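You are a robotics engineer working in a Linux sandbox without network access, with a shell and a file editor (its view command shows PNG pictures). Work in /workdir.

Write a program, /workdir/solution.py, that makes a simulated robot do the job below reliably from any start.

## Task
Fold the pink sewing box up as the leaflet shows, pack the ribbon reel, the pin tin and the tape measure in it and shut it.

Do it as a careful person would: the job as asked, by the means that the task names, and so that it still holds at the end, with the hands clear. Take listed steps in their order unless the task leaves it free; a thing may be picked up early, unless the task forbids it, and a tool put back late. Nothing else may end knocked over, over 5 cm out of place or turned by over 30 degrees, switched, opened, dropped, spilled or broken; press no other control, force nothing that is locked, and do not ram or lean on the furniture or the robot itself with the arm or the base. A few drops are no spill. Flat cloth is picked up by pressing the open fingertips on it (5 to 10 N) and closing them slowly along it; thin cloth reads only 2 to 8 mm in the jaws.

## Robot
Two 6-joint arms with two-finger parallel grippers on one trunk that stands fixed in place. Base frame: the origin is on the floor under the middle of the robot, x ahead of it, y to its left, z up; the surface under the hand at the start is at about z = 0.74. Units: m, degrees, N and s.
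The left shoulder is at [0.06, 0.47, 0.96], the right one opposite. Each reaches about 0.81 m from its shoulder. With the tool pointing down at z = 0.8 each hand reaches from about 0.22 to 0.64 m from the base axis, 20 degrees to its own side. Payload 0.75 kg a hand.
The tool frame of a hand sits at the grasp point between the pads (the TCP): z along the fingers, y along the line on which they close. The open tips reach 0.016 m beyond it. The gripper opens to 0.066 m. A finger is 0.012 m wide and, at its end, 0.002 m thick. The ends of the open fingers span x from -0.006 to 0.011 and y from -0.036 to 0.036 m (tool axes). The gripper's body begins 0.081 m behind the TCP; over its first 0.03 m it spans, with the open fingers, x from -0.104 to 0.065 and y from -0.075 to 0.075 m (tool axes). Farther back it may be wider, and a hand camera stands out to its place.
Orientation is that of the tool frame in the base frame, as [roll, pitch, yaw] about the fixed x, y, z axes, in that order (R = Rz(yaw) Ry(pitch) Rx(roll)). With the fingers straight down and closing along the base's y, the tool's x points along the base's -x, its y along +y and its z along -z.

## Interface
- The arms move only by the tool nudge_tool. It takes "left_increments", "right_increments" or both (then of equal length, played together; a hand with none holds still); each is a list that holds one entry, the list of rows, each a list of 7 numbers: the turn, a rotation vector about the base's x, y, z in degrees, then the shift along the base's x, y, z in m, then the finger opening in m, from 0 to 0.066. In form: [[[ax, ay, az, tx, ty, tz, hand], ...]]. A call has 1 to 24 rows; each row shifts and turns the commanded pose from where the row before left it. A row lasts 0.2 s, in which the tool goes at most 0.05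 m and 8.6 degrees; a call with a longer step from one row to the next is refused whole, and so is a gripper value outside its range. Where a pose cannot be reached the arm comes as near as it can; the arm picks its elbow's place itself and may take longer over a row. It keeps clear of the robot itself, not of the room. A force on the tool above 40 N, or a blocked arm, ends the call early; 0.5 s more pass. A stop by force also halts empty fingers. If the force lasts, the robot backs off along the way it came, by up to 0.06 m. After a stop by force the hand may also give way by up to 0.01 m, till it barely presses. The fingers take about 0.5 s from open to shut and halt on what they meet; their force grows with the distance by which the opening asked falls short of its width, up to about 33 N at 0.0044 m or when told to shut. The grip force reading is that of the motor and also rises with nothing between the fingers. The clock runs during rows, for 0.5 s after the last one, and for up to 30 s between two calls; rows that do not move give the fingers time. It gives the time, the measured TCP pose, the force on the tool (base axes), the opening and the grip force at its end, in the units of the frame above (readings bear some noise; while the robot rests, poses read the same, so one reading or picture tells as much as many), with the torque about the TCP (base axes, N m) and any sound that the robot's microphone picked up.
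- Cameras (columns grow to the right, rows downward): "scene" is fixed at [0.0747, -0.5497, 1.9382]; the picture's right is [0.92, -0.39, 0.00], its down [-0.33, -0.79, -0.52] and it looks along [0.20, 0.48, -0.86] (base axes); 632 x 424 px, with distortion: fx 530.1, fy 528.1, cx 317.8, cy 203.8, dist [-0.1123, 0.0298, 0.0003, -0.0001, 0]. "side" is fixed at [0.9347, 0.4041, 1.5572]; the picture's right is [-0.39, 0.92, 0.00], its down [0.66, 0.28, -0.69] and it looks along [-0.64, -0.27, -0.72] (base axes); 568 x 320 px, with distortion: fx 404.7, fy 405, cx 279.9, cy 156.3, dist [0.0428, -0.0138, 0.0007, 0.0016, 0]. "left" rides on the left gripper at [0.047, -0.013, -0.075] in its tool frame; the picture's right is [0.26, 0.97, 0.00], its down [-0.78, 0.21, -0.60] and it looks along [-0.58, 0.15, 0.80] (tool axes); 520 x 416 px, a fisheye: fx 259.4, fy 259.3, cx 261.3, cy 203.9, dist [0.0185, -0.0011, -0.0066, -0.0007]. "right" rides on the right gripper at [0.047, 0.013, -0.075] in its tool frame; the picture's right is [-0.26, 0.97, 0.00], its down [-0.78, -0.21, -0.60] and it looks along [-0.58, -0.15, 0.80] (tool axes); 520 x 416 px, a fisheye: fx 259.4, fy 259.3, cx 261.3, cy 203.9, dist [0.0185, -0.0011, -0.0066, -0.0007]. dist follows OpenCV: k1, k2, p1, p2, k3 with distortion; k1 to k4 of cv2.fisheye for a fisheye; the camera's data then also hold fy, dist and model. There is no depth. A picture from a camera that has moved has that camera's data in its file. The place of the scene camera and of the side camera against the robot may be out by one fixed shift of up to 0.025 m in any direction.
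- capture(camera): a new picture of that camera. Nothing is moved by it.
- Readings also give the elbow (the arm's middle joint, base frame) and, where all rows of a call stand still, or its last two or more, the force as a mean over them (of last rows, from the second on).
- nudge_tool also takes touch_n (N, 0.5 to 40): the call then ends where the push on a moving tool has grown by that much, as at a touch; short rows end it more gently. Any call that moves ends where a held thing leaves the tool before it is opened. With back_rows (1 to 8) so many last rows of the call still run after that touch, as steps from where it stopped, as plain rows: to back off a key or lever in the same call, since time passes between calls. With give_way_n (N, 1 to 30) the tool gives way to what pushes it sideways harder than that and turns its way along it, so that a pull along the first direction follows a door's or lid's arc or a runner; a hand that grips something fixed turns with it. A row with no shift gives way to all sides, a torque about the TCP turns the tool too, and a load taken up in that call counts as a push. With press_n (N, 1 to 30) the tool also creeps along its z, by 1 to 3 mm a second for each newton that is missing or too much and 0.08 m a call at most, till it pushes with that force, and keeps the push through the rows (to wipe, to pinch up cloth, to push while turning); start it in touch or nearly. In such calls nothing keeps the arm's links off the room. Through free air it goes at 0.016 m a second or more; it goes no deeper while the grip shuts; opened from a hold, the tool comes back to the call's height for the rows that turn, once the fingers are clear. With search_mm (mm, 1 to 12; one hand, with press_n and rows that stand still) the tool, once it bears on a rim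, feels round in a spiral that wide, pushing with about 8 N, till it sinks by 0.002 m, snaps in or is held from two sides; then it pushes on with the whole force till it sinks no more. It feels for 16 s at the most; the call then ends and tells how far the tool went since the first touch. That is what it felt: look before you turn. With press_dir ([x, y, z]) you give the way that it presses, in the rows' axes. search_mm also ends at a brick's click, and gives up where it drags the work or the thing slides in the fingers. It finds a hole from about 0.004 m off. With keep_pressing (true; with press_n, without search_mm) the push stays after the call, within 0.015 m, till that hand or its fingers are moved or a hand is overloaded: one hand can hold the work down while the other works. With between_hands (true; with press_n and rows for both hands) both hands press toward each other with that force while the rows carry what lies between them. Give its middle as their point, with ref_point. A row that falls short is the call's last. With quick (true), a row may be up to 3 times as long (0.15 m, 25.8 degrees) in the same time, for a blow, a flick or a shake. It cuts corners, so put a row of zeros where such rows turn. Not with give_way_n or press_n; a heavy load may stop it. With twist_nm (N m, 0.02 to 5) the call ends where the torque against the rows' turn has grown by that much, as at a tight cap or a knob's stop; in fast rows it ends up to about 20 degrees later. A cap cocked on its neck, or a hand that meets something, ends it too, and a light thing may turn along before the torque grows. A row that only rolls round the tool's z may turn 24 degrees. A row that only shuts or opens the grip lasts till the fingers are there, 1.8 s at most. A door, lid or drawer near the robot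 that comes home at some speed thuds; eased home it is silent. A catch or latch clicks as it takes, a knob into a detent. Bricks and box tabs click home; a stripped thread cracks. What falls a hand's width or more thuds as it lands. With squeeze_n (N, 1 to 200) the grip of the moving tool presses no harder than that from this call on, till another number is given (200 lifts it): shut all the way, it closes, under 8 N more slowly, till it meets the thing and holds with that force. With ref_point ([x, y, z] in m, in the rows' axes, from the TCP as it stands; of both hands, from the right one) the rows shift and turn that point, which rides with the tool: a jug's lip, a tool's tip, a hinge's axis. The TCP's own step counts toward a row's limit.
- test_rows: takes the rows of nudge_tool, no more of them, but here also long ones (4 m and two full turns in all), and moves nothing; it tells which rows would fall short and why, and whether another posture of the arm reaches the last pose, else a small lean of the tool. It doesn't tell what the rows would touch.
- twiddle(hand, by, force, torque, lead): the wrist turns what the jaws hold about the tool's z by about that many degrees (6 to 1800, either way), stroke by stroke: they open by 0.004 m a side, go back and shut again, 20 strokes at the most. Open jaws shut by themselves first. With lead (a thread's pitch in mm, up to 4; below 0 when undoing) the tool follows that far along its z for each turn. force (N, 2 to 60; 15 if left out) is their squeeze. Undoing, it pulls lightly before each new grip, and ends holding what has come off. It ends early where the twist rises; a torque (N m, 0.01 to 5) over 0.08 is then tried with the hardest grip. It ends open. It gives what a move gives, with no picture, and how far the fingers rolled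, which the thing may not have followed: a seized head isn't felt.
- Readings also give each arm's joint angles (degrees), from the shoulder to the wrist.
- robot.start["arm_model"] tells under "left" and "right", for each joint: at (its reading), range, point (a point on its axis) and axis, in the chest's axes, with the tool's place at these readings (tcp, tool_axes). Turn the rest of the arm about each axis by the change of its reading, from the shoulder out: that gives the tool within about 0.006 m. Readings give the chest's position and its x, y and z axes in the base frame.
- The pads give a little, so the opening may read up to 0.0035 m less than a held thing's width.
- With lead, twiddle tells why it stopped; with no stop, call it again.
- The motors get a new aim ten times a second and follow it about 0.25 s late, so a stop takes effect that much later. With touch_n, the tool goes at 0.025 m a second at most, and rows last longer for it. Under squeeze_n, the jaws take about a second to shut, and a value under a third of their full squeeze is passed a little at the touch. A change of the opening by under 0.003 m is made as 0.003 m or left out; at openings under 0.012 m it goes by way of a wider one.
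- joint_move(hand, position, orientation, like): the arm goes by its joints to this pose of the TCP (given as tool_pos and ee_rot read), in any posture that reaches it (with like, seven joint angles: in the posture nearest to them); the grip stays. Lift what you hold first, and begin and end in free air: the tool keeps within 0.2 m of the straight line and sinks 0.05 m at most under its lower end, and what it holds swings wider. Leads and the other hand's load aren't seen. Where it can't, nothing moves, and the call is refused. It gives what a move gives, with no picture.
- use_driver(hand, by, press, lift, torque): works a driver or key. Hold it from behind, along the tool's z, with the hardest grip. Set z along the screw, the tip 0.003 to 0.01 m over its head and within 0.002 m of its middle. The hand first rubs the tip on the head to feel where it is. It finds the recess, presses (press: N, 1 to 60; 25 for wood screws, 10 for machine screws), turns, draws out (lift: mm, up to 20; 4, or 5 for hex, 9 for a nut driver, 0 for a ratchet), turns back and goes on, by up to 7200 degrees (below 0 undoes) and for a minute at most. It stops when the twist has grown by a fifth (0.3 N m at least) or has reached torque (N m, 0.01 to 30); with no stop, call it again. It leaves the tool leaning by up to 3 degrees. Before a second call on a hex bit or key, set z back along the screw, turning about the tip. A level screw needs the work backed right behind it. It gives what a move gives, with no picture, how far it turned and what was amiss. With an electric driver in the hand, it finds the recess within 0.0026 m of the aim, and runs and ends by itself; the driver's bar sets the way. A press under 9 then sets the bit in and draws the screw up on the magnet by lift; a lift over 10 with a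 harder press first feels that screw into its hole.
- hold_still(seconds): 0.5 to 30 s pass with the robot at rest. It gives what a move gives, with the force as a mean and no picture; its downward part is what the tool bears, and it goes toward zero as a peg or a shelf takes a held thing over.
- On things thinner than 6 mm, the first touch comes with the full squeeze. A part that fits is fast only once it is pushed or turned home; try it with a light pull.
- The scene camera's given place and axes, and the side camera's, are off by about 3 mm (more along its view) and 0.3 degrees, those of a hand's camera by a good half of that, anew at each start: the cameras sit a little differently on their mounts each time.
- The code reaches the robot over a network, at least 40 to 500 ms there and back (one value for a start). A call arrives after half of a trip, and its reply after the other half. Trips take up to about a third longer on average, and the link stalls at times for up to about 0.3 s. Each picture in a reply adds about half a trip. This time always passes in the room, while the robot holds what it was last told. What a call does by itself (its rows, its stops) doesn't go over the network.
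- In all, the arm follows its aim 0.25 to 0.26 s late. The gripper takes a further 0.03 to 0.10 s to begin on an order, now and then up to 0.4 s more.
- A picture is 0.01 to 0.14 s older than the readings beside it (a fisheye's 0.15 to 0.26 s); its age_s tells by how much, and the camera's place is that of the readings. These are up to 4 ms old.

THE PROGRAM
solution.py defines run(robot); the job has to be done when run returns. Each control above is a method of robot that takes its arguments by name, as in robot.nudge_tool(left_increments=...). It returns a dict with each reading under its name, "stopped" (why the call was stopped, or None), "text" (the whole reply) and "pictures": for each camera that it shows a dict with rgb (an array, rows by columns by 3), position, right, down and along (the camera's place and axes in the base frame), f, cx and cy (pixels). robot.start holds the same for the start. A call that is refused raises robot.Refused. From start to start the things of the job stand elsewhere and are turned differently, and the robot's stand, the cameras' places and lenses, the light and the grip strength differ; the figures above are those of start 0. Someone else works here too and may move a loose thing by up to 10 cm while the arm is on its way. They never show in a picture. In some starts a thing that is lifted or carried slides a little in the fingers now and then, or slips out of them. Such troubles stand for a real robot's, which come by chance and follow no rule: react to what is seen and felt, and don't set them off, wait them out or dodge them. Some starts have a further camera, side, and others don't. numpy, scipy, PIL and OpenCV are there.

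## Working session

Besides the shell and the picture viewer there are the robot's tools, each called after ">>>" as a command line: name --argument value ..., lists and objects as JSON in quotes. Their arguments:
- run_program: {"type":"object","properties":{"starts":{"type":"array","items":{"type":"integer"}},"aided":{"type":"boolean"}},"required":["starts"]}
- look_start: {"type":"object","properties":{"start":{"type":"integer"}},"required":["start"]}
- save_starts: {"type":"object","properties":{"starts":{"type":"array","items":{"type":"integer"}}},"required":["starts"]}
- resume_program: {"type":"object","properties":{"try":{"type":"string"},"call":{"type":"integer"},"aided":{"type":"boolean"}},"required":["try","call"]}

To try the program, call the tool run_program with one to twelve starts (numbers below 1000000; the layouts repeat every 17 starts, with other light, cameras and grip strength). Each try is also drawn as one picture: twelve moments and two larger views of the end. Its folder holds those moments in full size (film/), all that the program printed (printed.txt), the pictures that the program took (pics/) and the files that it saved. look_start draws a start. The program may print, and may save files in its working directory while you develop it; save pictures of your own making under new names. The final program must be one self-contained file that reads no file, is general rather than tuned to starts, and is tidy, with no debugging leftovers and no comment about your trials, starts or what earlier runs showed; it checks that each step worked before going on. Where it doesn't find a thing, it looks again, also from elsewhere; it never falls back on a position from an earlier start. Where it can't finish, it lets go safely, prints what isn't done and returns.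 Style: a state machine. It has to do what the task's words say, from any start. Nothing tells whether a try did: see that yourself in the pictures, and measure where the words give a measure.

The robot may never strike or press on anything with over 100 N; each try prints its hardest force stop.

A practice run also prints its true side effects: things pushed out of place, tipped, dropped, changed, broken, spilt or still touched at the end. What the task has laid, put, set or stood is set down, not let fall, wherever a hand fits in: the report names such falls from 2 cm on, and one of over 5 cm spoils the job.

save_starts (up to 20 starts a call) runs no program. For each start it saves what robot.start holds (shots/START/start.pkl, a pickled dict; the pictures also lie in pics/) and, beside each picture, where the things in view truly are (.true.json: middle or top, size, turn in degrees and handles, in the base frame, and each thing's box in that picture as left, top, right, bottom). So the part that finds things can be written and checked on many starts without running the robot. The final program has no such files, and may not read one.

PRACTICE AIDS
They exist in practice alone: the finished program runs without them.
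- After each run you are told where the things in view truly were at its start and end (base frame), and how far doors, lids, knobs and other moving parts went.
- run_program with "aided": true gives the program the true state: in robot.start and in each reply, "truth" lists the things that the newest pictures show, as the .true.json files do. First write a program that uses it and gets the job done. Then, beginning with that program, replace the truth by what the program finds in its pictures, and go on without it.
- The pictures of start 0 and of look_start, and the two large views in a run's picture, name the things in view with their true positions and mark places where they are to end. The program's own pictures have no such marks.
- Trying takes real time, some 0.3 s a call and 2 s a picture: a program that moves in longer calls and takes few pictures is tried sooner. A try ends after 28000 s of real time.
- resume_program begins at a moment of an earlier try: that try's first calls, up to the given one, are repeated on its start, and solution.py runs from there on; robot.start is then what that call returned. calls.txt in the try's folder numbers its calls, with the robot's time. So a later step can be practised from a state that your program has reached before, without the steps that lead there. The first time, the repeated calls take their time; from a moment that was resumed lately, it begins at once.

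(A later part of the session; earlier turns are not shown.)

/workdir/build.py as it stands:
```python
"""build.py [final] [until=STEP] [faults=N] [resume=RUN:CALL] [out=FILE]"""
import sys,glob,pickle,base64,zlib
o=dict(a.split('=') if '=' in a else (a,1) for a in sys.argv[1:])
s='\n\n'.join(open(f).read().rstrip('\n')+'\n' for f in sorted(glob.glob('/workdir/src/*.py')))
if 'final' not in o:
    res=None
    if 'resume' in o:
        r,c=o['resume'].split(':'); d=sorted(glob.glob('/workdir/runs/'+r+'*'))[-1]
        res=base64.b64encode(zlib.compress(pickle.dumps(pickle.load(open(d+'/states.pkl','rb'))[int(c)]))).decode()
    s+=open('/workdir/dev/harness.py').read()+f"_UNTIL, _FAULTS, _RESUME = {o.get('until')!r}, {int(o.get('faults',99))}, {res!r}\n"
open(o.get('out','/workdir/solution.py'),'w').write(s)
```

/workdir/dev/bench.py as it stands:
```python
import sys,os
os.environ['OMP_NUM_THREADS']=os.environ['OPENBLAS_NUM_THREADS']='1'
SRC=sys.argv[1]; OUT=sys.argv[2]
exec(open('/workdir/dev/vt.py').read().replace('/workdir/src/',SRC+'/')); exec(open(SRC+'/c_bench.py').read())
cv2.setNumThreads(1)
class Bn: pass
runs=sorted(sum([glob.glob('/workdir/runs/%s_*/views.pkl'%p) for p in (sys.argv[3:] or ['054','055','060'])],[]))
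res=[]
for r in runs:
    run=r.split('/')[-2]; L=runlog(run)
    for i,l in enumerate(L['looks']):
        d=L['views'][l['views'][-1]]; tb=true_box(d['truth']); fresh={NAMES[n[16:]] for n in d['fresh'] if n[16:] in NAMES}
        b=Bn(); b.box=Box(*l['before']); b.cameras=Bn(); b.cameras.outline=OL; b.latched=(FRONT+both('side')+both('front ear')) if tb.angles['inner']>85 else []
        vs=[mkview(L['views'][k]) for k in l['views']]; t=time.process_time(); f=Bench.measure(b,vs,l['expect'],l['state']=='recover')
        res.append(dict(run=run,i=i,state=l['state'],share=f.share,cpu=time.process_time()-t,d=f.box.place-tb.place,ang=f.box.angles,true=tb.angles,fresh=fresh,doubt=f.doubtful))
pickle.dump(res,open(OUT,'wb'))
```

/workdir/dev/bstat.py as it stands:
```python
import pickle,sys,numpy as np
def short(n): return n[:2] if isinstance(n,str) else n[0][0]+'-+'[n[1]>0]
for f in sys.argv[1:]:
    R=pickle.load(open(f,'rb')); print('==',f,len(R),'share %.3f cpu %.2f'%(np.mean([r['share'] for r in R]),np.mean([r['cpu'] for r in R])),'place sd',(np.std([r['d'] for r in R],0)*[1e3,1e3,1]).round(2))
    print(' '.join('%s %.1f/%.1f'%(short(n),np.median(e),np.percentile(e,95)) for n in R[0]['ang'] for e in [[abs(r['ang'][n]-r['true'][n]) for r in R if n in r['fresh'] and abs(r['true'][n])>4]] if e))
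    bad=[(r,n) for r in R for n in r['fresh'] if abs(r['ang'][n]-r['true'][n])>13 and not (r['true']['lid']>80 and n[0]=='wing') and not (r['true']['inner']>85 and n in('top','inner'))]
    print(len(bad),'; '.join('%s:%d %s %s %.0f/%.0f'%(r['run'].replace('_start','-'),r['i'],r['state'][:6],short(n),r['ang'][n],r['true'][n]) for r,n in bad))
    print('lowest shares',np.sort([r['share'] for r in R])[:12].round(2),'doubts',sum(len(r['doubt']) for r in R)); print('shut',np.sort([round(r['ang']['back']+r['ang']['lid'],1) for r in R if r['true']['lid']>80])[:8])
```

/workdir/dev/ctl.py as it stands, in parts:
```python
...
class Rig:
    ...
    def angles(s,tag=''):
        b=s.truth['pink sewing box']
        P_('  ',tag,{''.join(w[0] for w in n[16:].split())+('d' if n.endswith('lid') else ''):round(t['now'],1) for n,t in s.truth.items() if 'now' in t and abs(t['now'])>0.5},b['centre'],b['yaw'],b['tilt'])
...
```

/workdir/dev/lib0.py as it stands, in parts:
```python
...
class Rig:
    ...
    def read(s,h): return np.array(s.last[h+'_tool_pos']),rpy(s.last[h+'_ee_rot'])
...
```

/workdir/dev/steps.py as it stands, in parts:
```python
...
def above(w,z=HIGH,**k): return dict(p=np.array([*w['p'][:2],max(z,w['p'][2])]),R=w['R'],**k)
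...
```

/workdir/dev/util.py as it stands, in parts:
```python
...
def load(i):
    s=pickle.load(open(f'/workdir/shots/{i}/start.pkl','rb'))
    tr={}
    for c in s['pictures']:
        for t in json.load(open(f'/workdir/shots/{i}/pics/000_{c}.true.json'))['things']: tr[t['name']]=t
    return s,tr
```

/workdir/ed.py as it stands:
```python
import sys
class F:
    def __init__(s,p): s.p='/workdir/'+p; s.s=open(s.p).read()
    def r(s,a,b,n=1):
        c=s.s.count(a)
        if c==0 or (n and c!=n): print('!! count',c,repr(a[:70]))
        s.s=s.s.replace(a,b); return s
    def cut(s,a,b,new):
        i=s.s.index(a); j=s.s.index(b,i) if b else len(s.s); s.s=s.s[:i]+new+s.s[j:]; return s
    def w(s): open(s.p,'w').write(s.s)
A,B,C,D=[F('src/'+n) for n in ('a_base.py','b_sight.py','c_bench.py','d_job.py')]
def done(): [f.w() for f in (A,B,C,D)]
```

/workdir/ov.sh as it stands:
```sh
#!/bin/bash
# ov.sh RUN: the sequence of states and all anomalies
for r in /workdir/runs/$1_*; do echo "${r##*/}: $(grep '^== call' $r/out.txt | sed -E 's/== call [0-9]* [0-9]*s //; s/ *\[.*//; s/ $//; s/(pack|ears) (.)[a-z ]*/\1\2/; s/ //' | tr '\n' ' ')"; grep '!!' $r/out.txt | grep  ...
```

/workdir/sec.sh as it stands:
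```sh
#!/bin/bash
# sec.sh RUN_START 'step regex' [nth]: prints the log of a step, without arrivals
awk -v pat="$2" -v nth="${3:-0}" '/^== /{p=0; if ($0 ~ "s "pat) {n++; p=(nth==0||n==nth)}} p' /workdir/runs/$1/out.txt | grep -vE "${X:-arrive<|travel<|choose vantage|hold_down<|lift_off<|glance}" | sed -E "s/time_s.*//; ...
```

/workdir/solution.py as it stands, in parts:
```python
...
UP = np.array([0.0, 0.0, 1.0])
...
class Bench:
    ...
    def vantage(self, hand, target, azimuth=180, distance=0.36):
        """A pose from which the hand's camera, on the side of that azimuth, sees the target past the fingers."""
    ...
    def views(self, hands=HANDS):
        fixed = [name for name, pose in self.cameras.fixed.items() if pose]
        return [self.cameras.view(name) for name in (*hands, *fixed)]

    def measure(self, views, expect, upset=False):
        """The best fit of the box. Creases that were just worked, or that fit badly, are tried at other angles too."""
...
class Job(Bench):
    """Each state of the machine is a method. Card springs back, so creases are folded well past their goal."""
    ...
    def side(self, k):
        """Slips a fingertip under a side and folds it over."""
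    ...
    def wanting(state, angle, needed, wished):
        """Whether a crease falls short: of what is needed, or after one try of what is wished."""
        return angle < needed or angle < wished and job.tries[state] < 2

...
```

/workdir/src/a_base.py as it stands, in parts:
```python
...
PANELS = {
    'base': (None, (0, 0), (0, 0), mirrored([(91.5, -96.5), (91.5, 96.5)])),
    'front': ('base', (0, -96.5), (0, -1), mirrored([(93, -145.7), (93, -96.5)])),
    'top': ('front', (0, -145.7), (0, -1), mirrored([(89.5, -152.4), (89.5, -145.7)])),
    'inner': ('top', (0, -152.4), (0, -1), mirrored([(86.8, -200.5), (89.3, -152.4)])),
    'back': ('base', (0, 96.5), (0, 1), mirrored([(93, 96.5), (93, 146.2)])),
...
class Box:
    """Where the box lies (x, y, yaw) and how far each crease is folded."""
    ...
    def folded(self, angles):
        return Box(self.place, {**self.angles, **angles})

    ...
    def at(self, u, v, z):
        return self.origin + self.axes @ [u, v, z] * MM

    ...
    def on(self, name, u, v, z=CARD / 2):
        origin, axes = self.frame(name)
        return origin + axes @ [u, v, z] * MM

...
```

```bash
cd /workdir && (python3 dev/bench.py /tmp/v2 /tmp/b_v2.pkl & python3 dev/bench.py /workdir/src /tmp/b_v1.pkl; wait); python3 dev/bstat.py /tmp/b_v1.pkl /tmp/b_v2.pkl | tee /tmp/bstat.txt
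```

```text
== /tmp/b_v1.pkl 682 share 0.866 cpu 0.68 place sd [4.16 2.61 0.41]
fr 0.9/4.8 to 7.4/10.5 in 7.4/9.7 ba 0.8/2.7 li 1.0/3.0 fl 1.8/6.7 s+ 0.5/3.4 f+ 0.8/2.4 b+ 1.0/2.9 w+ 1.2/8.8 s- 0.8/7.0 f- 1.4/9.0 b- 1.0/3.6 w- 1.6/9.8
13 054-55:17 recove to 82/56; 054-55:17 recove in 0/31; 054-55:18 slide to 81/56; 054-55:18 slide in 0/31; 054-60:13 slide f+ 99/81; 054-60:14 slide f+ 101/81; 054-69:14 slide fr 16/30; 054-69:14 slide f+ 98/83; 054-74:10 ears b f- 4/-11; 054-74:25 clear fl 72/88; 055-85:9 ears b f- 2/-23; 055-90:6 slide f- -1/-16; 060-305:23 flap w- 100/87
lowest shares [0.68 0.71 0.71 0.72 0.72 0.72 0.72 0.72 0.72 0.73 0.73 0.73] doubts 43
shut [178.  178.1 178.5 178.7 178.8 180.2 180.6 180.7]
== /tmp/b_v2.pkl 682 share 0.867 cpu 0.68 place sd [4.18 2.65 0.42]
fr 1.0/4.5 to 7.5/10.5 in 7.4/9.6 ba 0.9/2.4 li 1.0/3.0 fl 1.9/10.3 s+ 0.5/3.4 f+ 0.8/2.4 b+ 1.0/2.8 w+ 1.1/10.0 s- 0.8/6.3 f- 1.3/8.9 b- 1.1/3.8 w- 1.8/9.8
13 054-55:7 slide f- 3/-13; 054-55:9 ears b f- 2/-13; 054-55:17 recove to 74/56; 054-55:17 recove in 3/31; 054-55:18 slide to 81/56; 054-55:18 slide in 0/31; 054-60:14 slide f+ 101/81; 054-70:11 ears b f- 3/-16; 054-74:10 ears b f- 4/-11; 054-74:24 shut fl 73/88; 054-74:25 clear fl 71/88; 055-90:6 slide f- -1/-16; 060-305:23 flap w- 100/87
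lowest shares [0.69 0.7  0.7  0.72 0.72 0.72 0.72 0.72 0.72 0.72 0.73 0.73] doubts 48
shut [178.1 178.4 179.  179.  180.  180.1 180.5 180.6]
```

```bash
cd /workdir && cat > _e.py <<'E'
from ed import *
C.r('''        """Measures the box's place and creases from above, if need be from several sides."""
        expect = expect or {}
''','''        """Measures the box's place and creases from above. A poor or surprising fit is checked from another side."""
        expect, earlier = expect or {}, []
''')
C.r('''            fit = self.measure(self.views(), expect, upset)
            if fit.share > 0.55 and fit.found > 80:
                self.box = fit.box
                return
''','''            views = self.views()
            fit = self.measure(earlier + views, expect, upset)
            if fit.share < 0.55 or fit.found < 80:
                continue
            if earlier or not any(name in fit.doubtful or abs(fit.box.angles[name] - guess.angles[name]) > 25
                                  for name in (PANELS if upset else expect)):
                self.box = fit.box
                return
            earlier = views[:1]
''')
D.r('''    if swing < 175:
''','''    if swing < 172:
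''')
D.r("wanting(('press_lid',), swing, 175, 179)","wanting(('press_lid',), swing, 174, 178)")
done()
E
python3 _e.py; python3 build.py final && cat > /tmp/vant.py <<'E'
import pickle,numpy as np
exec(open('/workdir/solution.py').read())
class R:
    start=pickle.load(open('/workdir/shots/102/start.pkl','rb')); Refused=Exception
j=Job(R()); bad=0; n=0
for x in (0.33,0.36,0.4,0.45,0.5,0.54):
  for y in (0.02,0.06,0.13,0.2,0.28):
    for yaw in (-12,0,15,30):
      for ang,azs in (({},(180,140,100)),({'back':37,'lid':8},(100,150,180)),({'back':90,'lid':92,'flap':90},(180,140,100))):
        j.box=Box((x,y,yaw)).folded(ang); j.homes['box']=np.array([max(x-0.04,0.33),y,yaw])
        t=j.box.on('lid',0,215) if azs[0]==100 else j.box.at(0,0,20)
        for az in azs:
            n+=1
            try: j.vantage('left',t,az)
            except Fault: bad+=1; print(x,y,yaw,ang.get('back'),az,end='; ')
print(bad,n)
E
python3 /tmp/vant.py | cut -c1-1500; grep -n "def route" -A32 src/a_base.py
```

```text
0 1080
477:    def route(self, way, lowest):
478-        """Up, across at the least height that is clear, and down to the waypoint."""
479-        arm, here, routes = self.arm, self.arm.waypoint(), []
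480-        gap = max(way['gap'], arm.gap)
481-        for height in np.arange(lowest, 1.09, 0.04):
482-            ends = [dict(self.lifted(here, height), force=SLACK), dict(self.lifted(way, height), joints=True)]
483-            least = min(15, *[self.margins(end).get(key, -99) + 5 for end in ends for key in ('roll', 'elbow', 'wrist')])
484-            for q in np.linspace(*[arm.solve(end['p'], end['R']) for end in ends], 9)[1:-1]:
485-                margins = self.margins(dict(zip('pR', arm.pose(q)), gap=gap))
486-                least = min(least, *[margins[key] for key in ('table', 'leaflet', 'stand', 'hand', 'things', 'forearm')])
487-            routes.append((least, ends + [way]))
488-            if least >= 15:
489-                break
490-        return max(routes, key=lambda route: route[0])[1]
```

```bash
cd /workdir && python3 build.py && sed -i 's/if earlier or not any(/if earlier or False and not any(/' solution.py && grep -c "False and not any" solution.py
```

```text
1
```

>>> run_program --starts '[363,373,323]' --aided true

```text
start 363: the program ran to its end; ended at 1051 s after 722 calls; force stops 0; side effects: none; picture: runs/061_start363/film.png
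truly, at the start (base frame, m): pink sewing box middle [0.477, 0.201, 0.741], turned -2.0 degrees; ribbon reel middle [0.358, -0.129, 0.753], turned 55.0 degrees; pink sewing box inside top [0.477, 0.203, 0.743], turned -2.0 degrees; pin tin middle [0.435, -0.164, 0.753], turned 69.0 degrees; tape measure middle [0.513, -0.197, 0.753], turned 75.0 degrees; pink sewing box left side middle [0.361, 0.206, 0.741], turned to 0.0 degrees (shut 90.0, open 0.0); pink sewing box left back ear middle [0.366, 0.327, 0.741], turned to 0.0 degrees (shut 90.0, open 0.0); pink sewing box back wall middle [0.482, 0.323, 0.741], turned to -0.0 degrees (shut 90.0, open 0.0); pink sewing box left front ear middle [0.357, 0.084, 0.741], turned to -0.0 degrees (shut 90.0, open 0.0); pink sewing box front wall middle [0.473, 0.08, 0.741], turned to -0.0 degrees (shut 90.0, open 0.0); notions tray middle [0.435, -0.164, 0.744], turned 65.0 degrees; pink sewing box wall top middle [0.472, 0.052, 0.741], turned to -0.0 degrees (shut 90.0, open 0.0); pink sewing box right side middle [0.593, 0.197, 0.741], turned to 0.0 degrees (shut 90.0, open 0.0); pink sewing box left lid wing middle [0.38, 0.446, 0.741], turned to 0.0 degrees (shut 90.0, open 0.0); pink sewing box right back ear middle [0.598, 0.318, 0.741], turned to 0.0 degrees (shut 90.0, open 0.0); pink sewing box inner wall middle [0.471, 0.025, 0.741], turned to 0.0 degrees (shut 90.0, open 0.0)
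truly, at the end (base frame, m): pink sewing box middle [0.41, 0.071, 0.741], turned 10.0 degrees; pink sewing box inside top [0.409, 0.072, 0.743], turned 10.0 degrees; notions tray middle [0.434, -0.164, 0.744], turned 66.0 degrees; pink sewing box wall top middle [0.426, -0.021, 0.791], turned to 82.9 degrees (shut 90.0, open 0.0); pink sewing box lid middle [0.408, 0.078, 0.787], turned to 94.5 degrees (shut 90.0, open 0.0); pink sewing box front wall middle [0.427, -0.025, 0.766], turned to 89.5 degrees (shut 90.0, open 0.0); pink sewing box inner wall middle [0.425, -0.018, 0.767], turned to 96.2 degrees (shut 90.0, open 0.0); pink sewing box left lid wing middle [0.322, 0.06, 0.768], turned to 87.9 degrees (shut 90.0, open 0.0); pink sewing box left side middle [0.319, 0.055, 0.766], turned to 89.6 degrees (shut 90.0, open 0.0); pink sewing box left back ear middle [0.33, 0.151, 0.766], turned to 89.5 degrees (shut 90.0, open 0.0); pink sewing box back wall middle [0.392, 0.167, 0.766], turned to 87.5 degrees (shut 90.0, open 0.0); pink sewing box right lid wing middle [0.495, 0.091, 0.768], turned to 87.9 degrees (shut 90.0, open 0.0); pink sewing box right side middle [0.5, 0.087, 0.766], turned to 89.8 degrees (shut 90.0, open 0.0)
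truly, parts that move: pink sewing box left side turns from 90 (shut) to 0 (open) degrees: 0 at the start, 0 to 145.8 on the way, 89.6 at the end; pink sewing box left back ear turns from 90 (shut) to 0 (open) degrees: 0 at the start, -27 to 153.8 on the way, 89.5 at the end; pink sewing box back wall turns from 90 (shut) to 0 (open) degrees: -0 at the start, -2.4 to 90.5 on the way, 87.5 at the end; pink sewing box left front ear turns from 90 (shut) to 0 (open) degrees: -0 at the start, -27 to 146.9 on the way, 89.6 at the end; pink sewing box front wall turns from 90 (shut) to 0 (open) degrees: -0 at the start, -0 to 90.5 on the way, 89.5 at the end; pink sewing box wall top turns from 90 (shut) to 0 (open) degrees: -0 at the start, -0 to 97.4 on the way, 82.9 at the end; pink sewing box right side turns from 90 (shut) to 0 (open) degrees: 0 at the start, 0 to 146.5 on the way, 89.8 at the end; pink sewing box left lid wing turns from 90 (shut) to 0 (open) degrees: 0 at the start, -1.1 to 147.9 on the way, 87.9 at the end
The box is folded, packed and shut.

start 373: the program ran to its end; ended at 1146 s after 713 calls; force stops 0; side effects: none; picture: runs/061_start373/film.png
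truly, at the start (base frame, m): pink sewing box middle [0.5, 0.267, 0.741], turned -9.0 degrees; ribbon reel middle [0.505, -0.165, 0.753], turned -133.0 degrees; pink sewing box inside top [0.5, 0.268, 0.743], turned -9.0 degrees; pin tin middle [0.434, -0.118, 0.753], turned -119.0 degrees; tape measure middle [0.362, -0.074, 0.753], turned -113.0 degrees; pink sewing box back wall middle [0.518, 0.386, 0.741], turned to -0.0 degrees (shut 90.0, open 0.0); pink sewing box left back ear middle [0.403, 0.403, 0.741], turned to 0.0 degrees (shut 90.0, open 0.0); pink sewing box left side middle [0.385, 0.284, 0.741], turned to 0.0 degrees (shut 90.0, open 0.0); pink sewing box right back ear middle [0.633, 0.369, 0.741], turned to 0.0 degrees (shut 90.0, open 0.0); pink sewing box lid middle [0.536, 0.501, 0.741], turned to 0.0 degrees (shut 90.0, open 0.0); pink sewing box right side middle [0.615, 0.249, 0.741], turned to 0.0 degrees (shut 90.0, open 0.0); pink sewing box left lid wing middle [0.431, 0.52, 0.741], turned to 0.0 degrees (shut 90.0, open 0.0); pink sewing box front wall middle [0.482, 0.147, 0.741], turned to -0.0 degrees (shut 90.0, open 0.0); pink sewing box left front ear middle [0.367, 0.163, 0.741], turned to -0.0 degrees (shut 90.0, open 0.0); pink sewing box right lid wing middle [0.641, 0.489, 0.741], turned to 0.0 degrees (shut 90.0, open 0.0); pink sewing box wall top middle [0.478, 0.119, 0.741], turned to -0.0 degrees (shut 90.0, open 0.0)
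truly, at the end (base frame, m): pink sewing box middle [0.414, 0.128, 0.741], turned 9.0 degrees; pink sewing box inside top [0.414, 0.129, 0.743], turned 9.0 degrees; notions tray middle [0.431, -0.117, 0.744], turned -123.0 degrees; pink sewing box lid middle [0.413, 0.134, 0.787], turned to 93.6 degrees (shut 90.0, open 0.0); pink sewing box wall top middle [0.428, 0.035, 0.791], turned to 82.1 degrees (shut 90.0, open 0.0); pink sewing box left lid wing middle [0.327, 0.118, 0.768], turned to 87.9 degrees (shut 90.0, open 0.0); pink sewing box left side middle [0.323, 0.114, 0.766], turned to 89.5 degrees (shut 90.0, open 0.0); pink sewing box front wall middle [0.429, 0.032, 0.766], turned to 89.5 degrees (shut 90.0, open 0.0); pink sewing box inner wall middle [0.428, 0.039, 0.767], turned to 96.9 degrees (shut 90.0, open 0.0); pink sewing box left back ear middle [0.336, 0.21, 0.766], turned to 89.8 degrees (shut 90.0, open 0.0); pink sewing box back wall middle [0.399, 0.224, 0.766], turned to 88.4 degrees (shut 90.0, open 0.0); pink sewing box right lid wing middle [0.5, 0.145, 0.768], turned to 87.9 degrees (shut 90.0, open 0.0); pink sewing box right side middle [0.504, 0.142, 0.766], turned to 89.6 degrees (shut 90.0, open 0.0)
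truly, parts that move: pink sewing box back wall turns from 90 (shut) to 0 (open) degrees: -0 at the start, -2.3 to 90.6 on the way, 88.4 at the end; pink sewing box left back ear turns from 90 (shut) to 0 (open) degrees: 0 at the start, -22.4 to 155.8 on the way, 89.8 at the end; pink sewing box left side turns from 90 (shut) to 0 (open) degrees: 0 at the start, 0 to 144.1 on the way, 89.5 at the end; pink sewing box right back ear turns from 90 (shut) to 0 (open) degrees: 0 at the start, -24.6 to 156.8 on the way, 92.1 at the end; pink sewing box lid turns from 90 (shut) to 0 (open) degrees: 0 at the start, -1.2 to 93.6 on the way, 93.6 at the end; pink sewing box right side turns from 90 (shut) to 0 (open) degrees: 0 at the start, 0 to 145 on the way, 89.6 at the end; pink sewing box left lid wing turns from 90 (shut) to 0 (open) degrees: 0 at the start, 0 to 146.7 on the way, 87.9 at the end; pink sewing box front wall turns from 90 (shut) to 0 (open) degrees: -0 at the start, -0 to 90.5 on the way, 89.5 at the end
The box is folded, packed and shut.

start 323: the program ran to its end; ended at 1184 s after 653 calls; force stops 0; side effects: none; picture: runs/061_start323/film.png
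truly, at the start (base frame, m): pink sewing box middle [0.34, 0.191, 0.741], turned 9.0 degrees; ribbon reel middle [0.507, -0.129, 0.753], turned -59.0 degrees; pink sewing box inside top [0.339, 0.193, 0.743], turned 9.0 degrees; pin tin middle [0.443, -0.184, 0.753], turned -45.0 degrees; tape measure middle [0.381, -0.241, 0.753], turned -39.0 degrees; notions tray middle [0.443, -0.184, 0.744], turned -49.0 degrees; pink sewing box front wall middle [0.359, 0.071, 0.741], turned to -0.0 degrees (shut 90.0, open 0.0); pink sewing box wall top middle [0.363, 0.044, 0.741], turned to -0.0 degrees (shut 90.0, open 0.0); pink sewing box inner wall middle [0.367, 0.017, 0.741], turned to 0.0 degrees (shut 90.0, open 0.0); pink sewing box left front ear middle [0.244, 0.052, 0.741], turned to -0.0 degrees (shut 90.0, open 0.0); pink sewing box left side middle [0.225, 0.173, 0.741], turned to 0.0 degrees (shut 90.0, open 0.0); pink sewing box right front ear middle [0.473, 0.088, 0.741], turned to -0.0 degrees (shut 90.0, open 0.0); pink sewing box right side middle [0.454, 0.209, 0.741], turned to 0.0 degrees (shut 90.0, open 0.0); pink sewing box back wall middle [0.321, 0.311, 0.741], turned to -0.0 degrees (shut 90.0, open 0.0); pink sewing box left back ear middle [0.206, 0.292, 0.741], turned to 0.0 degrees (shut 90.0, open 0.0); pink sewing box right back ear middle [0.435, 0.328, 0.741], turned to 0.0 degrees (shut 90.0, open 0.0)
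truly, at the end (base frame, m): pink sewing box middle [0.375, 0.059, 0.741], turned 9.0 degrees; pink sewing box inside top [0.375, 0.061, 0.743], turned 9.0 degrees; notions tray middle [0.44, -0.181, 0.744], turned -50.0 degrees; pink sewing box lid middle [0.374, 0.065, 0.787], turned to 93.5 degrees (shut 90.0, open 0.0); pink sewing box wall top middle [0.39, -0.033, 0.791], turned to 82.0 degrees (shut 90.0, open 0.0); pink sewing box front wall middle [0.391, -0.036, 0.766], turned to 89.5 degrees (shut 90.0, open 0.0); pink sewing box left lid wing middle [0.288, 0.049, 0.768], turned to 87.9 degrees (shut 90.0, open 0.0); pink sewing box inner wall middle [0.39, -0.029, 0.767], turned to 97.1 degrees (shut 90.0, open 0.0); pink sewing box left side middle [0.285, 0.044, 0.766], turned to 89.8 degrees (shut 90.0, open 0.0); pink sewing box left back ear middle [0.297, 0.141, 0.766], turned to 89.9 degrees (shut 90.0, open 0.0); pink sewing box back wall middle [0.359, 0.155, 0.766], turned to 88.6 degrees (shut 90.0, open 0.0); pink sewing box right lid wing middle [0.461, 0.077, 0.768], turned to 87.9 degrees (shut 90.0, open 0.0); pink sewing box right side middle [0.465, 0.074, 0.766], turned to 89.7 degrees (shut 90.0, open 0.0); red test lead middle [0.724, -0.191, 0.758]; yellow test lead middle [0.728, -0.169, 0.753]; blue test lead middle [0.733, -0.21, 0.754]
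truly, parts that move: pink sewing box front wall turns from 90 (shut) to 0 (open) degrees: -0 at the start, -0 to 90.5 on the way, 89.5 at the end; pink sewing box wall top turns from 90 (shut) to 0 (open) degrees: -0 at the start, -0 to 99.6 on the way, 82 at the end; pink sewing box inner wall turns from 90 (shut) to 0 (open) degrees: 0 at the start, 0 to 110.1 on the way, 97.1 at the end; pink sewing box left front ear turns from 90 (shut) to 0 (open) degrees: -0 at the start, -30.3 to 143.7 on the way, 89.6 at the end; pink sewing box left side turns from 90 (shut) to 0 (open) degrees: 0 at the start, 0 to 147.3 on the way, 89.8 at the end; pink sewing box right front ear turns from 90 (shut) to 0 (open) degrees: -0 at the start, -26.9 to 135.2 on the way, 89.6 at the end; pink sewing box right side turns from 90 (shut) to 0 (open) degrees: 0 at the start, 0 to 145.8 on the way, 89.7 at the end; pink sewing box back wall turns from 90 (shut) to 0 (open) degrees: -0 at the start, -2.3 to 90.5 on the way, 88.6 at the end
The box is folded, packed and shut.
```

```bash
cd /workdir && cp final_v1.py solution.py; ./ov.sh 061; for s in 363 373; do X='travel|arrive|vantage|choose|lift_off' ./sec.sh 061_start$s 'clear|press_lid'; done; grep -h LOOK runs/061_*/out.txt | awk '{print $5}' | sort | head -5 | tr '\n' ' '; W=220 ./sec.sh 061_start363 'wing' | grep LOOK
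```

```text
061_start323: calibrate survey drag slide crease-1 slide crease1 side1 slide side-1 slide slide earsb earsf square1 kink front knee slide slide wrap back wing1 wing-1 flap packr packp packt shut drag 
061_start363: calibrate survey drag slide slide crease-1 slide slide crease1 side1 slide side-1 slide earsb earsb earsf square1 kink front knee slide slide wrap back wing1 wing-1 flap packr packp packt shut clear press_lid drag 
061_start373: calibrate survey drag slide slide slide crease-1 slide crease1 side1 slide side-1 slide earsb earsf square1 kink front knee slide slide wrap back wing1 wing-1 flap packr packp packt shut clear press_lid drag 
   !! STOP 472 
== call 687 1005s clear [407.9  71.1  10.6]
  689 1012s clear:1247 |R [1 -85 12] e[1 0 0] F[13 7 -6] w63.6 ||
  LOOK 52 v292 share 0.84  (403 69 10.1) d(-12 27 -0.9) fr:93/90 to:94/83 in:90/96 ba:86/88 li:96/94 fl:90?86 s+:95/90 f+:90?90 b+:91?90 w+:85/88 s-:95/90 f-:90?90 b-:89?90 w-:85/88
  LOOK 53 v292 share 0.84  (403 70 10.1) d(-7 -1 0.1) fr:92/90 to:94/83 in:90/96 ba:85/88 li:96/94 fl:90?86 s+:94/90 f+:90?90 b+:91?90 w+:85/88 s-:96/90 f-:90?90 b-:89?90 w-:85/88
== call 700 1020s press_lid 
  703 1028s press_lid:1794 |L [3 -55 48] e[0 4 -8] F[0 4 13] w20.1 ||
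  LOOK 54 v300 share 0.82  (402 70 10.2) d(-8 -1 0.2) fr:93/90 to:94/83 in:89/96 ba:85/88 li:96/94 fl:90?86 s+:95/90 f+:91?90 b+:91?90 w+:85/88 s-:95/90 f-:91?90 b-:89?90 w-:85/88
  LOOK 55 v300 share 0.84  (403 69 10.2) d(-7 -2 0.2) fr:93/90 to:98/83 in:88/96 ba:84/88 li:98/94 fl:90?86 s+:95/90 f+:91?90 b+:91?90 w+:85/88 s-:96/90 f-:92?90 b-:89?90 w-:85/88
== call 673 1085s clear [424.1 125.5   9.3]
  677 1097s clear:1247 |R [-1 -33 14] e[-1 2 2] F[15 10 -6] w65.8 ||
  LOOK 50 v282 share 0.83  (411 130 9.1) d(-3 2 0.1) fr:87/90 to:91/82 in:90/97 ba:91/89 li:91/92 fl:68/88 s+:94/90 f+:91?90 b+:92?92 w+:86/88 s-:94/89 f-:89?90 b-:89?91 w-:84/88
  LOOK 51 v282 share 0.86  (410 129 9.1) d(-4 1 0.1) fr:87/90 to:92/82 in:90/97 ba:90/89 li:91/92 fl:67/88 s+:94/90 f+:88?90 b+:92?92 w+:86/88 s-:95/89 f-:89?90 b-:89?91 w-:84/88
== call 688 1106s press_lid 
  692 1117s press_lid:1794 |L [-1 -52 50] e[-1 3 -8] F[5 -8 12] w19.9 || ba:88
  LOOK 52 v290 share 0.85  (410 130 9.0) d(-4 2 -0.0) fr:87/90 to:92/82 in:90/97 ba:91/88 li:91/94 fl:68/86 s+:94/90 f+:91?90 b+:92?92 w+:86/88 s-:94/90 f-:89?90 b-:89?91 w-:84/88
  LOOK 53 v290 share 0.87  (410 129 9.1) d(-4 1 0.1) fr:87/90 to:98/82 in:92/97 ba:90/88 li:92/94 fl:68/86 s+:95/90 f+:89?90 b+:92?92 w+:79/88 s-:95/90 f-:89?90 b-:89?91 w-:84/88
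0.69 0.70 0.72 0.72 0.73   LOOK 42 v243 share 0.73  (406 52 11.9) d(-7 1 -0.1) fr:91/90 to:89/83 in:91/97 ba:39/38 li:6/7 fl:-21/-17 s+:93/90 f+:90?90 b+:91/91 w+:86?87 s-:90/89 f-:90/90 b-:89/90
  LOOK 43 v243 share 0.72  (407 51 12.0) d(-6 0 -0.0) fr:91/90 to:88/83 in:91/97 ba:38/38 li:7/7 fl:-20/-17 s+:93/90 f+:90?90 b+:91/91 w+:85?87 s-:90/89 f-:90?90 b-:88/90
  LOOK 44 v251 share 0.75  (406 54 11.6) d(-7 2 -0.4) fr:89/90 to:89/83 in:92/97 ba:38/38 li:8?7 fl:-29/-17 s+:92/90 f+:90?90 b+:92/91 w+:86?87 s-:91/89 f-:92?90 b-:90/90 w-:87/87
  LOOK 45 v251 share 0.75  (407 52 11.7) d(-6 0 -0.3) fr:91/90 to:88/83 in:91/97 ba:37/38 li:9?7 fl:-26/-17 s+:93/90 f+:90?90 b+:91/91 w+:85?87 s-:90/89 f-:90?90 b-:88/90 w-:86/87
```

```bash
cd /workdir; grep -B12 -A10 'STOP 472' runs/061_start373/out.txt | cut -c1-330; grep -n "def move" -A62 src/a_base.py | sed -n 1,100p
```

```text
   choose hold_down<wrap:1480 left [0 70 18 135] 4 hand cpu 0.1 
  459 700s arrive<hold_down<wrap:1480 |L [2 66 16] e[-2 0 -2] F[2 -3 4] w30.4 ||
  460 702s arrive<hold_down<wrap:1480 |L [5 66 20] e[1 0 1] F[-2 3 -6] w30.4 ||
  461 703s arrive<hold_down<wrap:1480 |L [4 66 19] e[0 0 0] F[8 -11 -6] w30.4 ||
  462 704s hold_down<wrap:1480 |L [3 65 9] e[-1 -1 4] F[-2 3 12] w30.1 ||
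  463 706s hold_down<wrap:1480 |L [3 65 8] e[-1 -1 1] F[0 -1 18] w30.4 ||
  glance v214 [ 0.9 -1.1  0. ] vs truth [-4.4  0.4  0.6]
  467 710s arrive<wrap:1482 |L [2 66 8] e[-1 -1 1] F[0 -1 19] w30.4 |R [4 -166 49] e[2 1 -1] F[-8 -3 5] w44.1 ||
  468 712s arrive<wrap:1482 |L [2 66 8] e[-1 -1 1] F[0 -1 17] w30.4 |R [2 -167 50] e[0 0 0] F[10 3 -8] w44.1 ||
  469 714s wrap:1484 |L [2 67 8] e[-1 -1 1] F[0 -1 19] w30.4 |R [7 -120 45] e[1 -3 3] F[-2 -3 -5] w43.7 || fr:74 f+:87 f-:86
  470 717s wrap:1484 |L [2 67 8] e[-1 0 1] F[1 -1 19] w30.4 |R [3 -81 64] e[-3 2 1] F[-2 -5 -8] w56.3 || fr:88 f+:93 f-:94
  471 721s wrap:1484 |L [2 67 8] e[-1 0 1] F[0 -2 18] w30.4 |R [1 -84 32] e[-5 -1 -3] F[-4 -4 6] w32.2 || to:96 in:37 s+:90 f+:90 s-:90 f-:90
   !! STOP 472 time_s: 723.2 | left_tool_pos: [0.4109, 0.117, 0.7649] | left_ee_rot: [-177.4, 18.9, 149.2] | left_wrist_force: [-0.8, 0.5, 5.7] | left_mean force: [1.19, -2.23, 18.36] | left_moment: [-0.11, 0.16, -0.01] | left_opening: 0.0304 | left_grip_force: 0.0 | left_joint angles: [46.
  473 725s wrap:1484 |L [2 67 8] e[-1 0 1] F[2 -5 17] w30.4 |R [0 -83 5] e[-6 0 -7] F[-9 -6 5] w30.1 || in:57
  473 725s wrap:1484 |L [2 67 8] e[-1 0 1] F[2 -5 17] w30.4 |R [0 -83 5] e[-6 0 -7] F[-9 -6 5] w30.1 ||
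  474 727s clench<wrap:1487 |L [3 68 8] e[-1 1 1] F[2 -3 20] w30.4 |R [2 -88 5] e[-4 2 0] F[8 9 -4] w17.5 || to:77 in:92
  475 729s clench<wrap:1487 |L [3 68 8] e[-1 1 1] F[2 -2 22] w30.1 |R [4 -91 4] e[-2 0 -1] F[12 12 -4] w10.1 || box+[2 1 1] to:72 in:108
  476 731s clench<wrap:1487 |L [3 68 9] e[-1 1 1] F[1 -3 22] w30.1 |R [4 -85 7] e[-2 -2 -5] F[-12 -11 3] w29.7 || to:78 in:101
  477 734s clench<wrap:1487 |L [3 68 9] e[0 1 1] F[2 -2 23] w30.1 |R [8 -92 6] e[2 -2 0] F[12 8 -2] w8.4 ||
  478 735s press_tabs<wrap:1488 |L [3 68 9] e[0 1 1] F[3 -2 20] w30.1 |R [7 -92 28] e[2 0 1] F[-1 0 -6] w18.5 ||
   !! SOUND 479 heard: click, click
  479 737s grip_card<press_tabs<wrap:1488 |L [3 68 9] e[0 1 1] F[1 -3 22] w30.1 |R [8 -92 28] e[2 0 2] F[16 12 1] w8.8 ||
  480 741s press_tabs<wrap:1488 |L [3 68 9] e[0 1 1] F[2 -3 20] w30.1 |R [4 -92 4] e[-2 0 -3] F[1 1 15] w8.8 || to:82
227:    def move(self, ways, step=0.025, turn=6, still=0, laden=False, **options):
228-        """Plays the waypoints of one or both hands, then so many rows that stand still."""
229-        plans = {hand: self.arms[hand].plan(ways[hand], step, turn) for hand in ways}
230-        count = max(len(plan) for plan in plans.values()) + still
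231-        for plan in plans.values():
232-            plan += [([0.0] * 6 + plan[-1][0][6:], *plan[-1][1:])] * (count - len(plan))
233-        for first in range(0, count, 24):
234-            parts = {hand: plan[first:first + 24] for hand, plan in plans.items()}
235-            rows = {hand + '_increments': [[entry[0] for entry in part]] for hand, part in parts.items()}
236-            before = {hand: arm.q for hand, arm in self.arms.items()}
237-            try:
238-                self.note(self.robot.nudge_tool(**rows, **options))
239-            except self.robot.Refused as refusal:
240-                raise Fault(f'a move was refused: {refusal}') from refusal
241-            for hand, part in parts.items():
242-                arm = self.arms[hand]
243-                arm.gap, (arm.aim, arm.sense, arm.force, arm.command) = part[-1][0][6], part[-1][1]
244-            stopped = self.reply['stopped']
245-            if not stopped:
246-                continue
247-            for hand, arm in self.arms.items():
248-                arm.rest_at(arm.q if hand in plans else before[hand])
249-                if hand in plans:
250-                    arm.aim, arm.gap = arm.q, float(np.clip(self.opening(hand), 0, OPEN))
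251-            # Card that springs off the fingers is reported as a lost load; the move then simply goes on.
252-            row = re.search(r'stopped in row (\d+)', self.reply['text'])
253-            if laden or 'left the tool' not in self.reply['text'] or not row:
254-                raise Fault(stopped)
255-            row = min(first + int(row[1]), count) - 1
256-            rest = {hand: ways[hand][plans[hand][row][2]:] if hand in ways else [{}] for hand in HANDS}
257-            self.move(rest, step, turn, still, **options)
258-            return
259-
260-    def go(self, ways, **options):
261-        """A move through free air that ends by taking out what error is left."""
262-        self.move(ways, still=1, **options)
263-        for _ in range(2):
264-            errors = {hand: length(self.arms[hand].error()) for hand in ways}
265-            if max(errors.values()) > 0.025:
266-                raise Fault('an arm did not get where it was sent')
267-            for hand in ways:
268-                self.arms[hand].learn_bias()
269-            if max(errors.values()) <= 0.0012:
270-                return
271-            self.move({hand: [{}] for hand in ways if errors[hand] > 0.0012}, still=1, **options)
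272-
273-
274-# ---------------------------------------------------------------- the box
275-
276-def mirrored(half):
277-    return half + [(-u, v) for u, v in half[::-1]]
278-
279-
280-# name: parent, a point on its crease, the way it leaves the crease, its outline on the flat blank
281-PANELS = {
282-    'base': (None, (0, 0), (0, 0), mirrored([(91.5, -96.5), (91.5, 96.5)])),
283-    'front': ('base', (0, -96.5), (0, -1), mirrored([(93, -145.7), (93, -96.5)])),
284-    'top': ('front', (0, -145.7), (0, -1), mirrored([(89.5, -152.4), (89.5, -145.7)])),
285-    'inner': ('top', (0, -152.4), (0, -1), mirrored([(86.8, -200.5), (89.3, -152.4)])),
286-    'back': ('base', (0, 96.5), (0, 1), mirrored([(93, 96.5), (93, 146.2)])),
287-    'lid': ('back', (0, 146.2), (0, 1), mirrored([(86, 146.2), (86, 329)])),
288-    'flap': ('lid', (0, 329), (0, 1), mirrored([(81, 329), (70, 370.5)])),
289-}
--
340:    def moved(self, place):
341-        return Box(place, self.angles)
342-
343-    def at(self, u, v, z):
344-        return self.origin + self.axes @ [u, v, z] * MM
345-
346-    def local(self, point):
347-        return (point - self.origin) @ self.axes / MM
348-
349-    def frame(self, name):
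350-        """Origin and axes that take the flat blank's coordinates to where this panel is."""
351-        parent, at, way, _ = PANELS[name]
352-        if parent is None:
353-            return self.origin, self.axes
354-        origin, axes = self.frame(parent)
355-        fold, pivot = about([way[1], -way[0], 0], self.angles[name]), np.array([*at, CARD / 2]) * MM
356-        return origin + axes @ (pivot - fold @ pivot), axes @ fold
357-
358-    def on(self, name, u, v, z=CARD / 2):
359-        origin, axes = self.frame(name)
360-        return origin + axes @ [u, v, z] * MM
361-
362-    def cloud(self, skip=()):
363-        frames = {name: self.frame(name) for name in PANELS if name not in skip}
364-        return np.vstack([origin + SURFACE[name] @ axes.T * MM for name, (origin, axes) in frames.items()])
365-
366-    def toward(self, hand):
367-        """Azimuth of that hand's shoulder."""
368-        return bearing(*self.local(SHOULDER[hand])[:2])
369-
370-    def leaning(self, tilt, azimuth, roll=0):
371-        """Attitude of a hand whose wrist leans toward the azimuth; with no roll its camera is on that side."""
372-        return self.axes @ about(UP, azimuth) @ about([0, 1, 0], tilt) @ about(UP, roll) @ np.diag([1.0, -1, -1])
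373-
374-    def pinch(self, name, u, v, azimuth, flip, back=0, **more):
375-        """Waypoint with the fingers on both faces of a panel, pointing along the azimuth on the blank."""
```

```bash
cd /workdir && cat > _e.py <<'E'
from ed import *
D.r('''"""Presses the front of the tucked lid home."""''','''"""Presses the front of the tucked lid home, and forward to keep the back wall upright."""''')
D.r("dict(force=-12 * UP, rows=3), still=12)","dict(force=-12 * UP - 4 * self.box.axes[:, 1], rows=3), still=12)")
done()
E
python3 _e.py && python3 build.py final && cp solution.py final_v2.py && diff final_v1.py final_v2.py; awk 'length>130' solution.py | wc -l
```

```text
734c734
<         pink, light, clear = (sample(image, lines) for image in (view.pink, view.light, view.clear))
---
>         pink, blue, light, clear = (sample(image, lines) for image in (view.pink, view.blue, view.light, view.clear))
737a738
>         against_red = 1.7 * (blue[:, 3:-7] - blue[:, 7:-3]) * (blue[:, :-10] > 0.1) * (blue[:, 10:] < 0.07)
739c740
<                         fade * (outer < 0.2))
---
>                         np.where(outer < 0.12, fade, np.maximum(fade * (outer < 0.2), against_red)))
958,959c959,960
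<         """Measures the box's place and creases from above, if need be from several sides."""
<         expect = expect or {}
---
>         """Measures the box's place and creases from above. A poor or surprising fit is checked from another side."""
>         expect, earlier = expect or {}, []
967,968c968,973
<             fit = self.measure(self.views(), expect, upset)
<             if fit.share > 0.55 and fit.found > 80:
---
>             views = self.views()
>             fit = self.measure(earlier + views, expect, upset)
>             if fit.share < 0.55 or fit.found < 80:
>                 continue
>             if earlier or not any(name in fit.doubtful or abs(fit.box.angles[name] - guess.angles[name]) > 25
>                                   for name in (PANELS if upset else expect)):
970a976
>             earlier = views[:1]
1239a1246
>         self.done.discard(('press_lid',))  # the push can ease the lid up
1776a1784,1797
>     def press_lid(self):
>         """Presses the front of the tucked lid home, and forward to keep the back wall upright."""
>         point = self.box.folded({'back': 90, 'lid': 90}).on('lid', 0, 297, -0.5) + self.touch['left'] * MM * UP
> 
>         def pose(tilt):
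>             return tip_at(point, self.box.leaning(tilt, self.box.toward('left')), 0, 6 * (tilt > 0), gap=0.02)
> 
>         way = pose(*self.room('left', skip=[*PANELS.keys() - {'base'}, *NOTIONS]).choose(
>             [(0.1 * tilt, tilt) for tilt in range(0, 51, 5)], lambda tilt: [pose(tilt), shifted(pose(tilt), 0.025 * UP)]))
>         self.arrive('left', shifted(way, 0.025 * UP))
>         self.move('left', dict(way, step=0.005), dict(force=-12 * UP - 4 * self.box.axes[:, 1], rows=3), still=12)
>         self.lift_off('left')
>         self.look({'lid': 90})
> 
1822c1843,1844
<     if angles['back'] + angles['lid'] < 28:
---
>     swing = angles['back'] + angles['lid']
>     if swing < 28:
1826c1848
<     if angles['back'] + angles['lid'] < 80:
---
>     if swing < 80:
1835c1857,1860
<     return ('shut',) if angles['back'] + angles['lid'] < 175 else None
---
>     if swing < 172:
>         return ('shut',)
>     pushed = ('clear',) in job.done and ('press_lid',) not in job.done
>     return ('press_lid',) if pushed or wanting(('press_lid',), swing, 174, 178) else None
0
```

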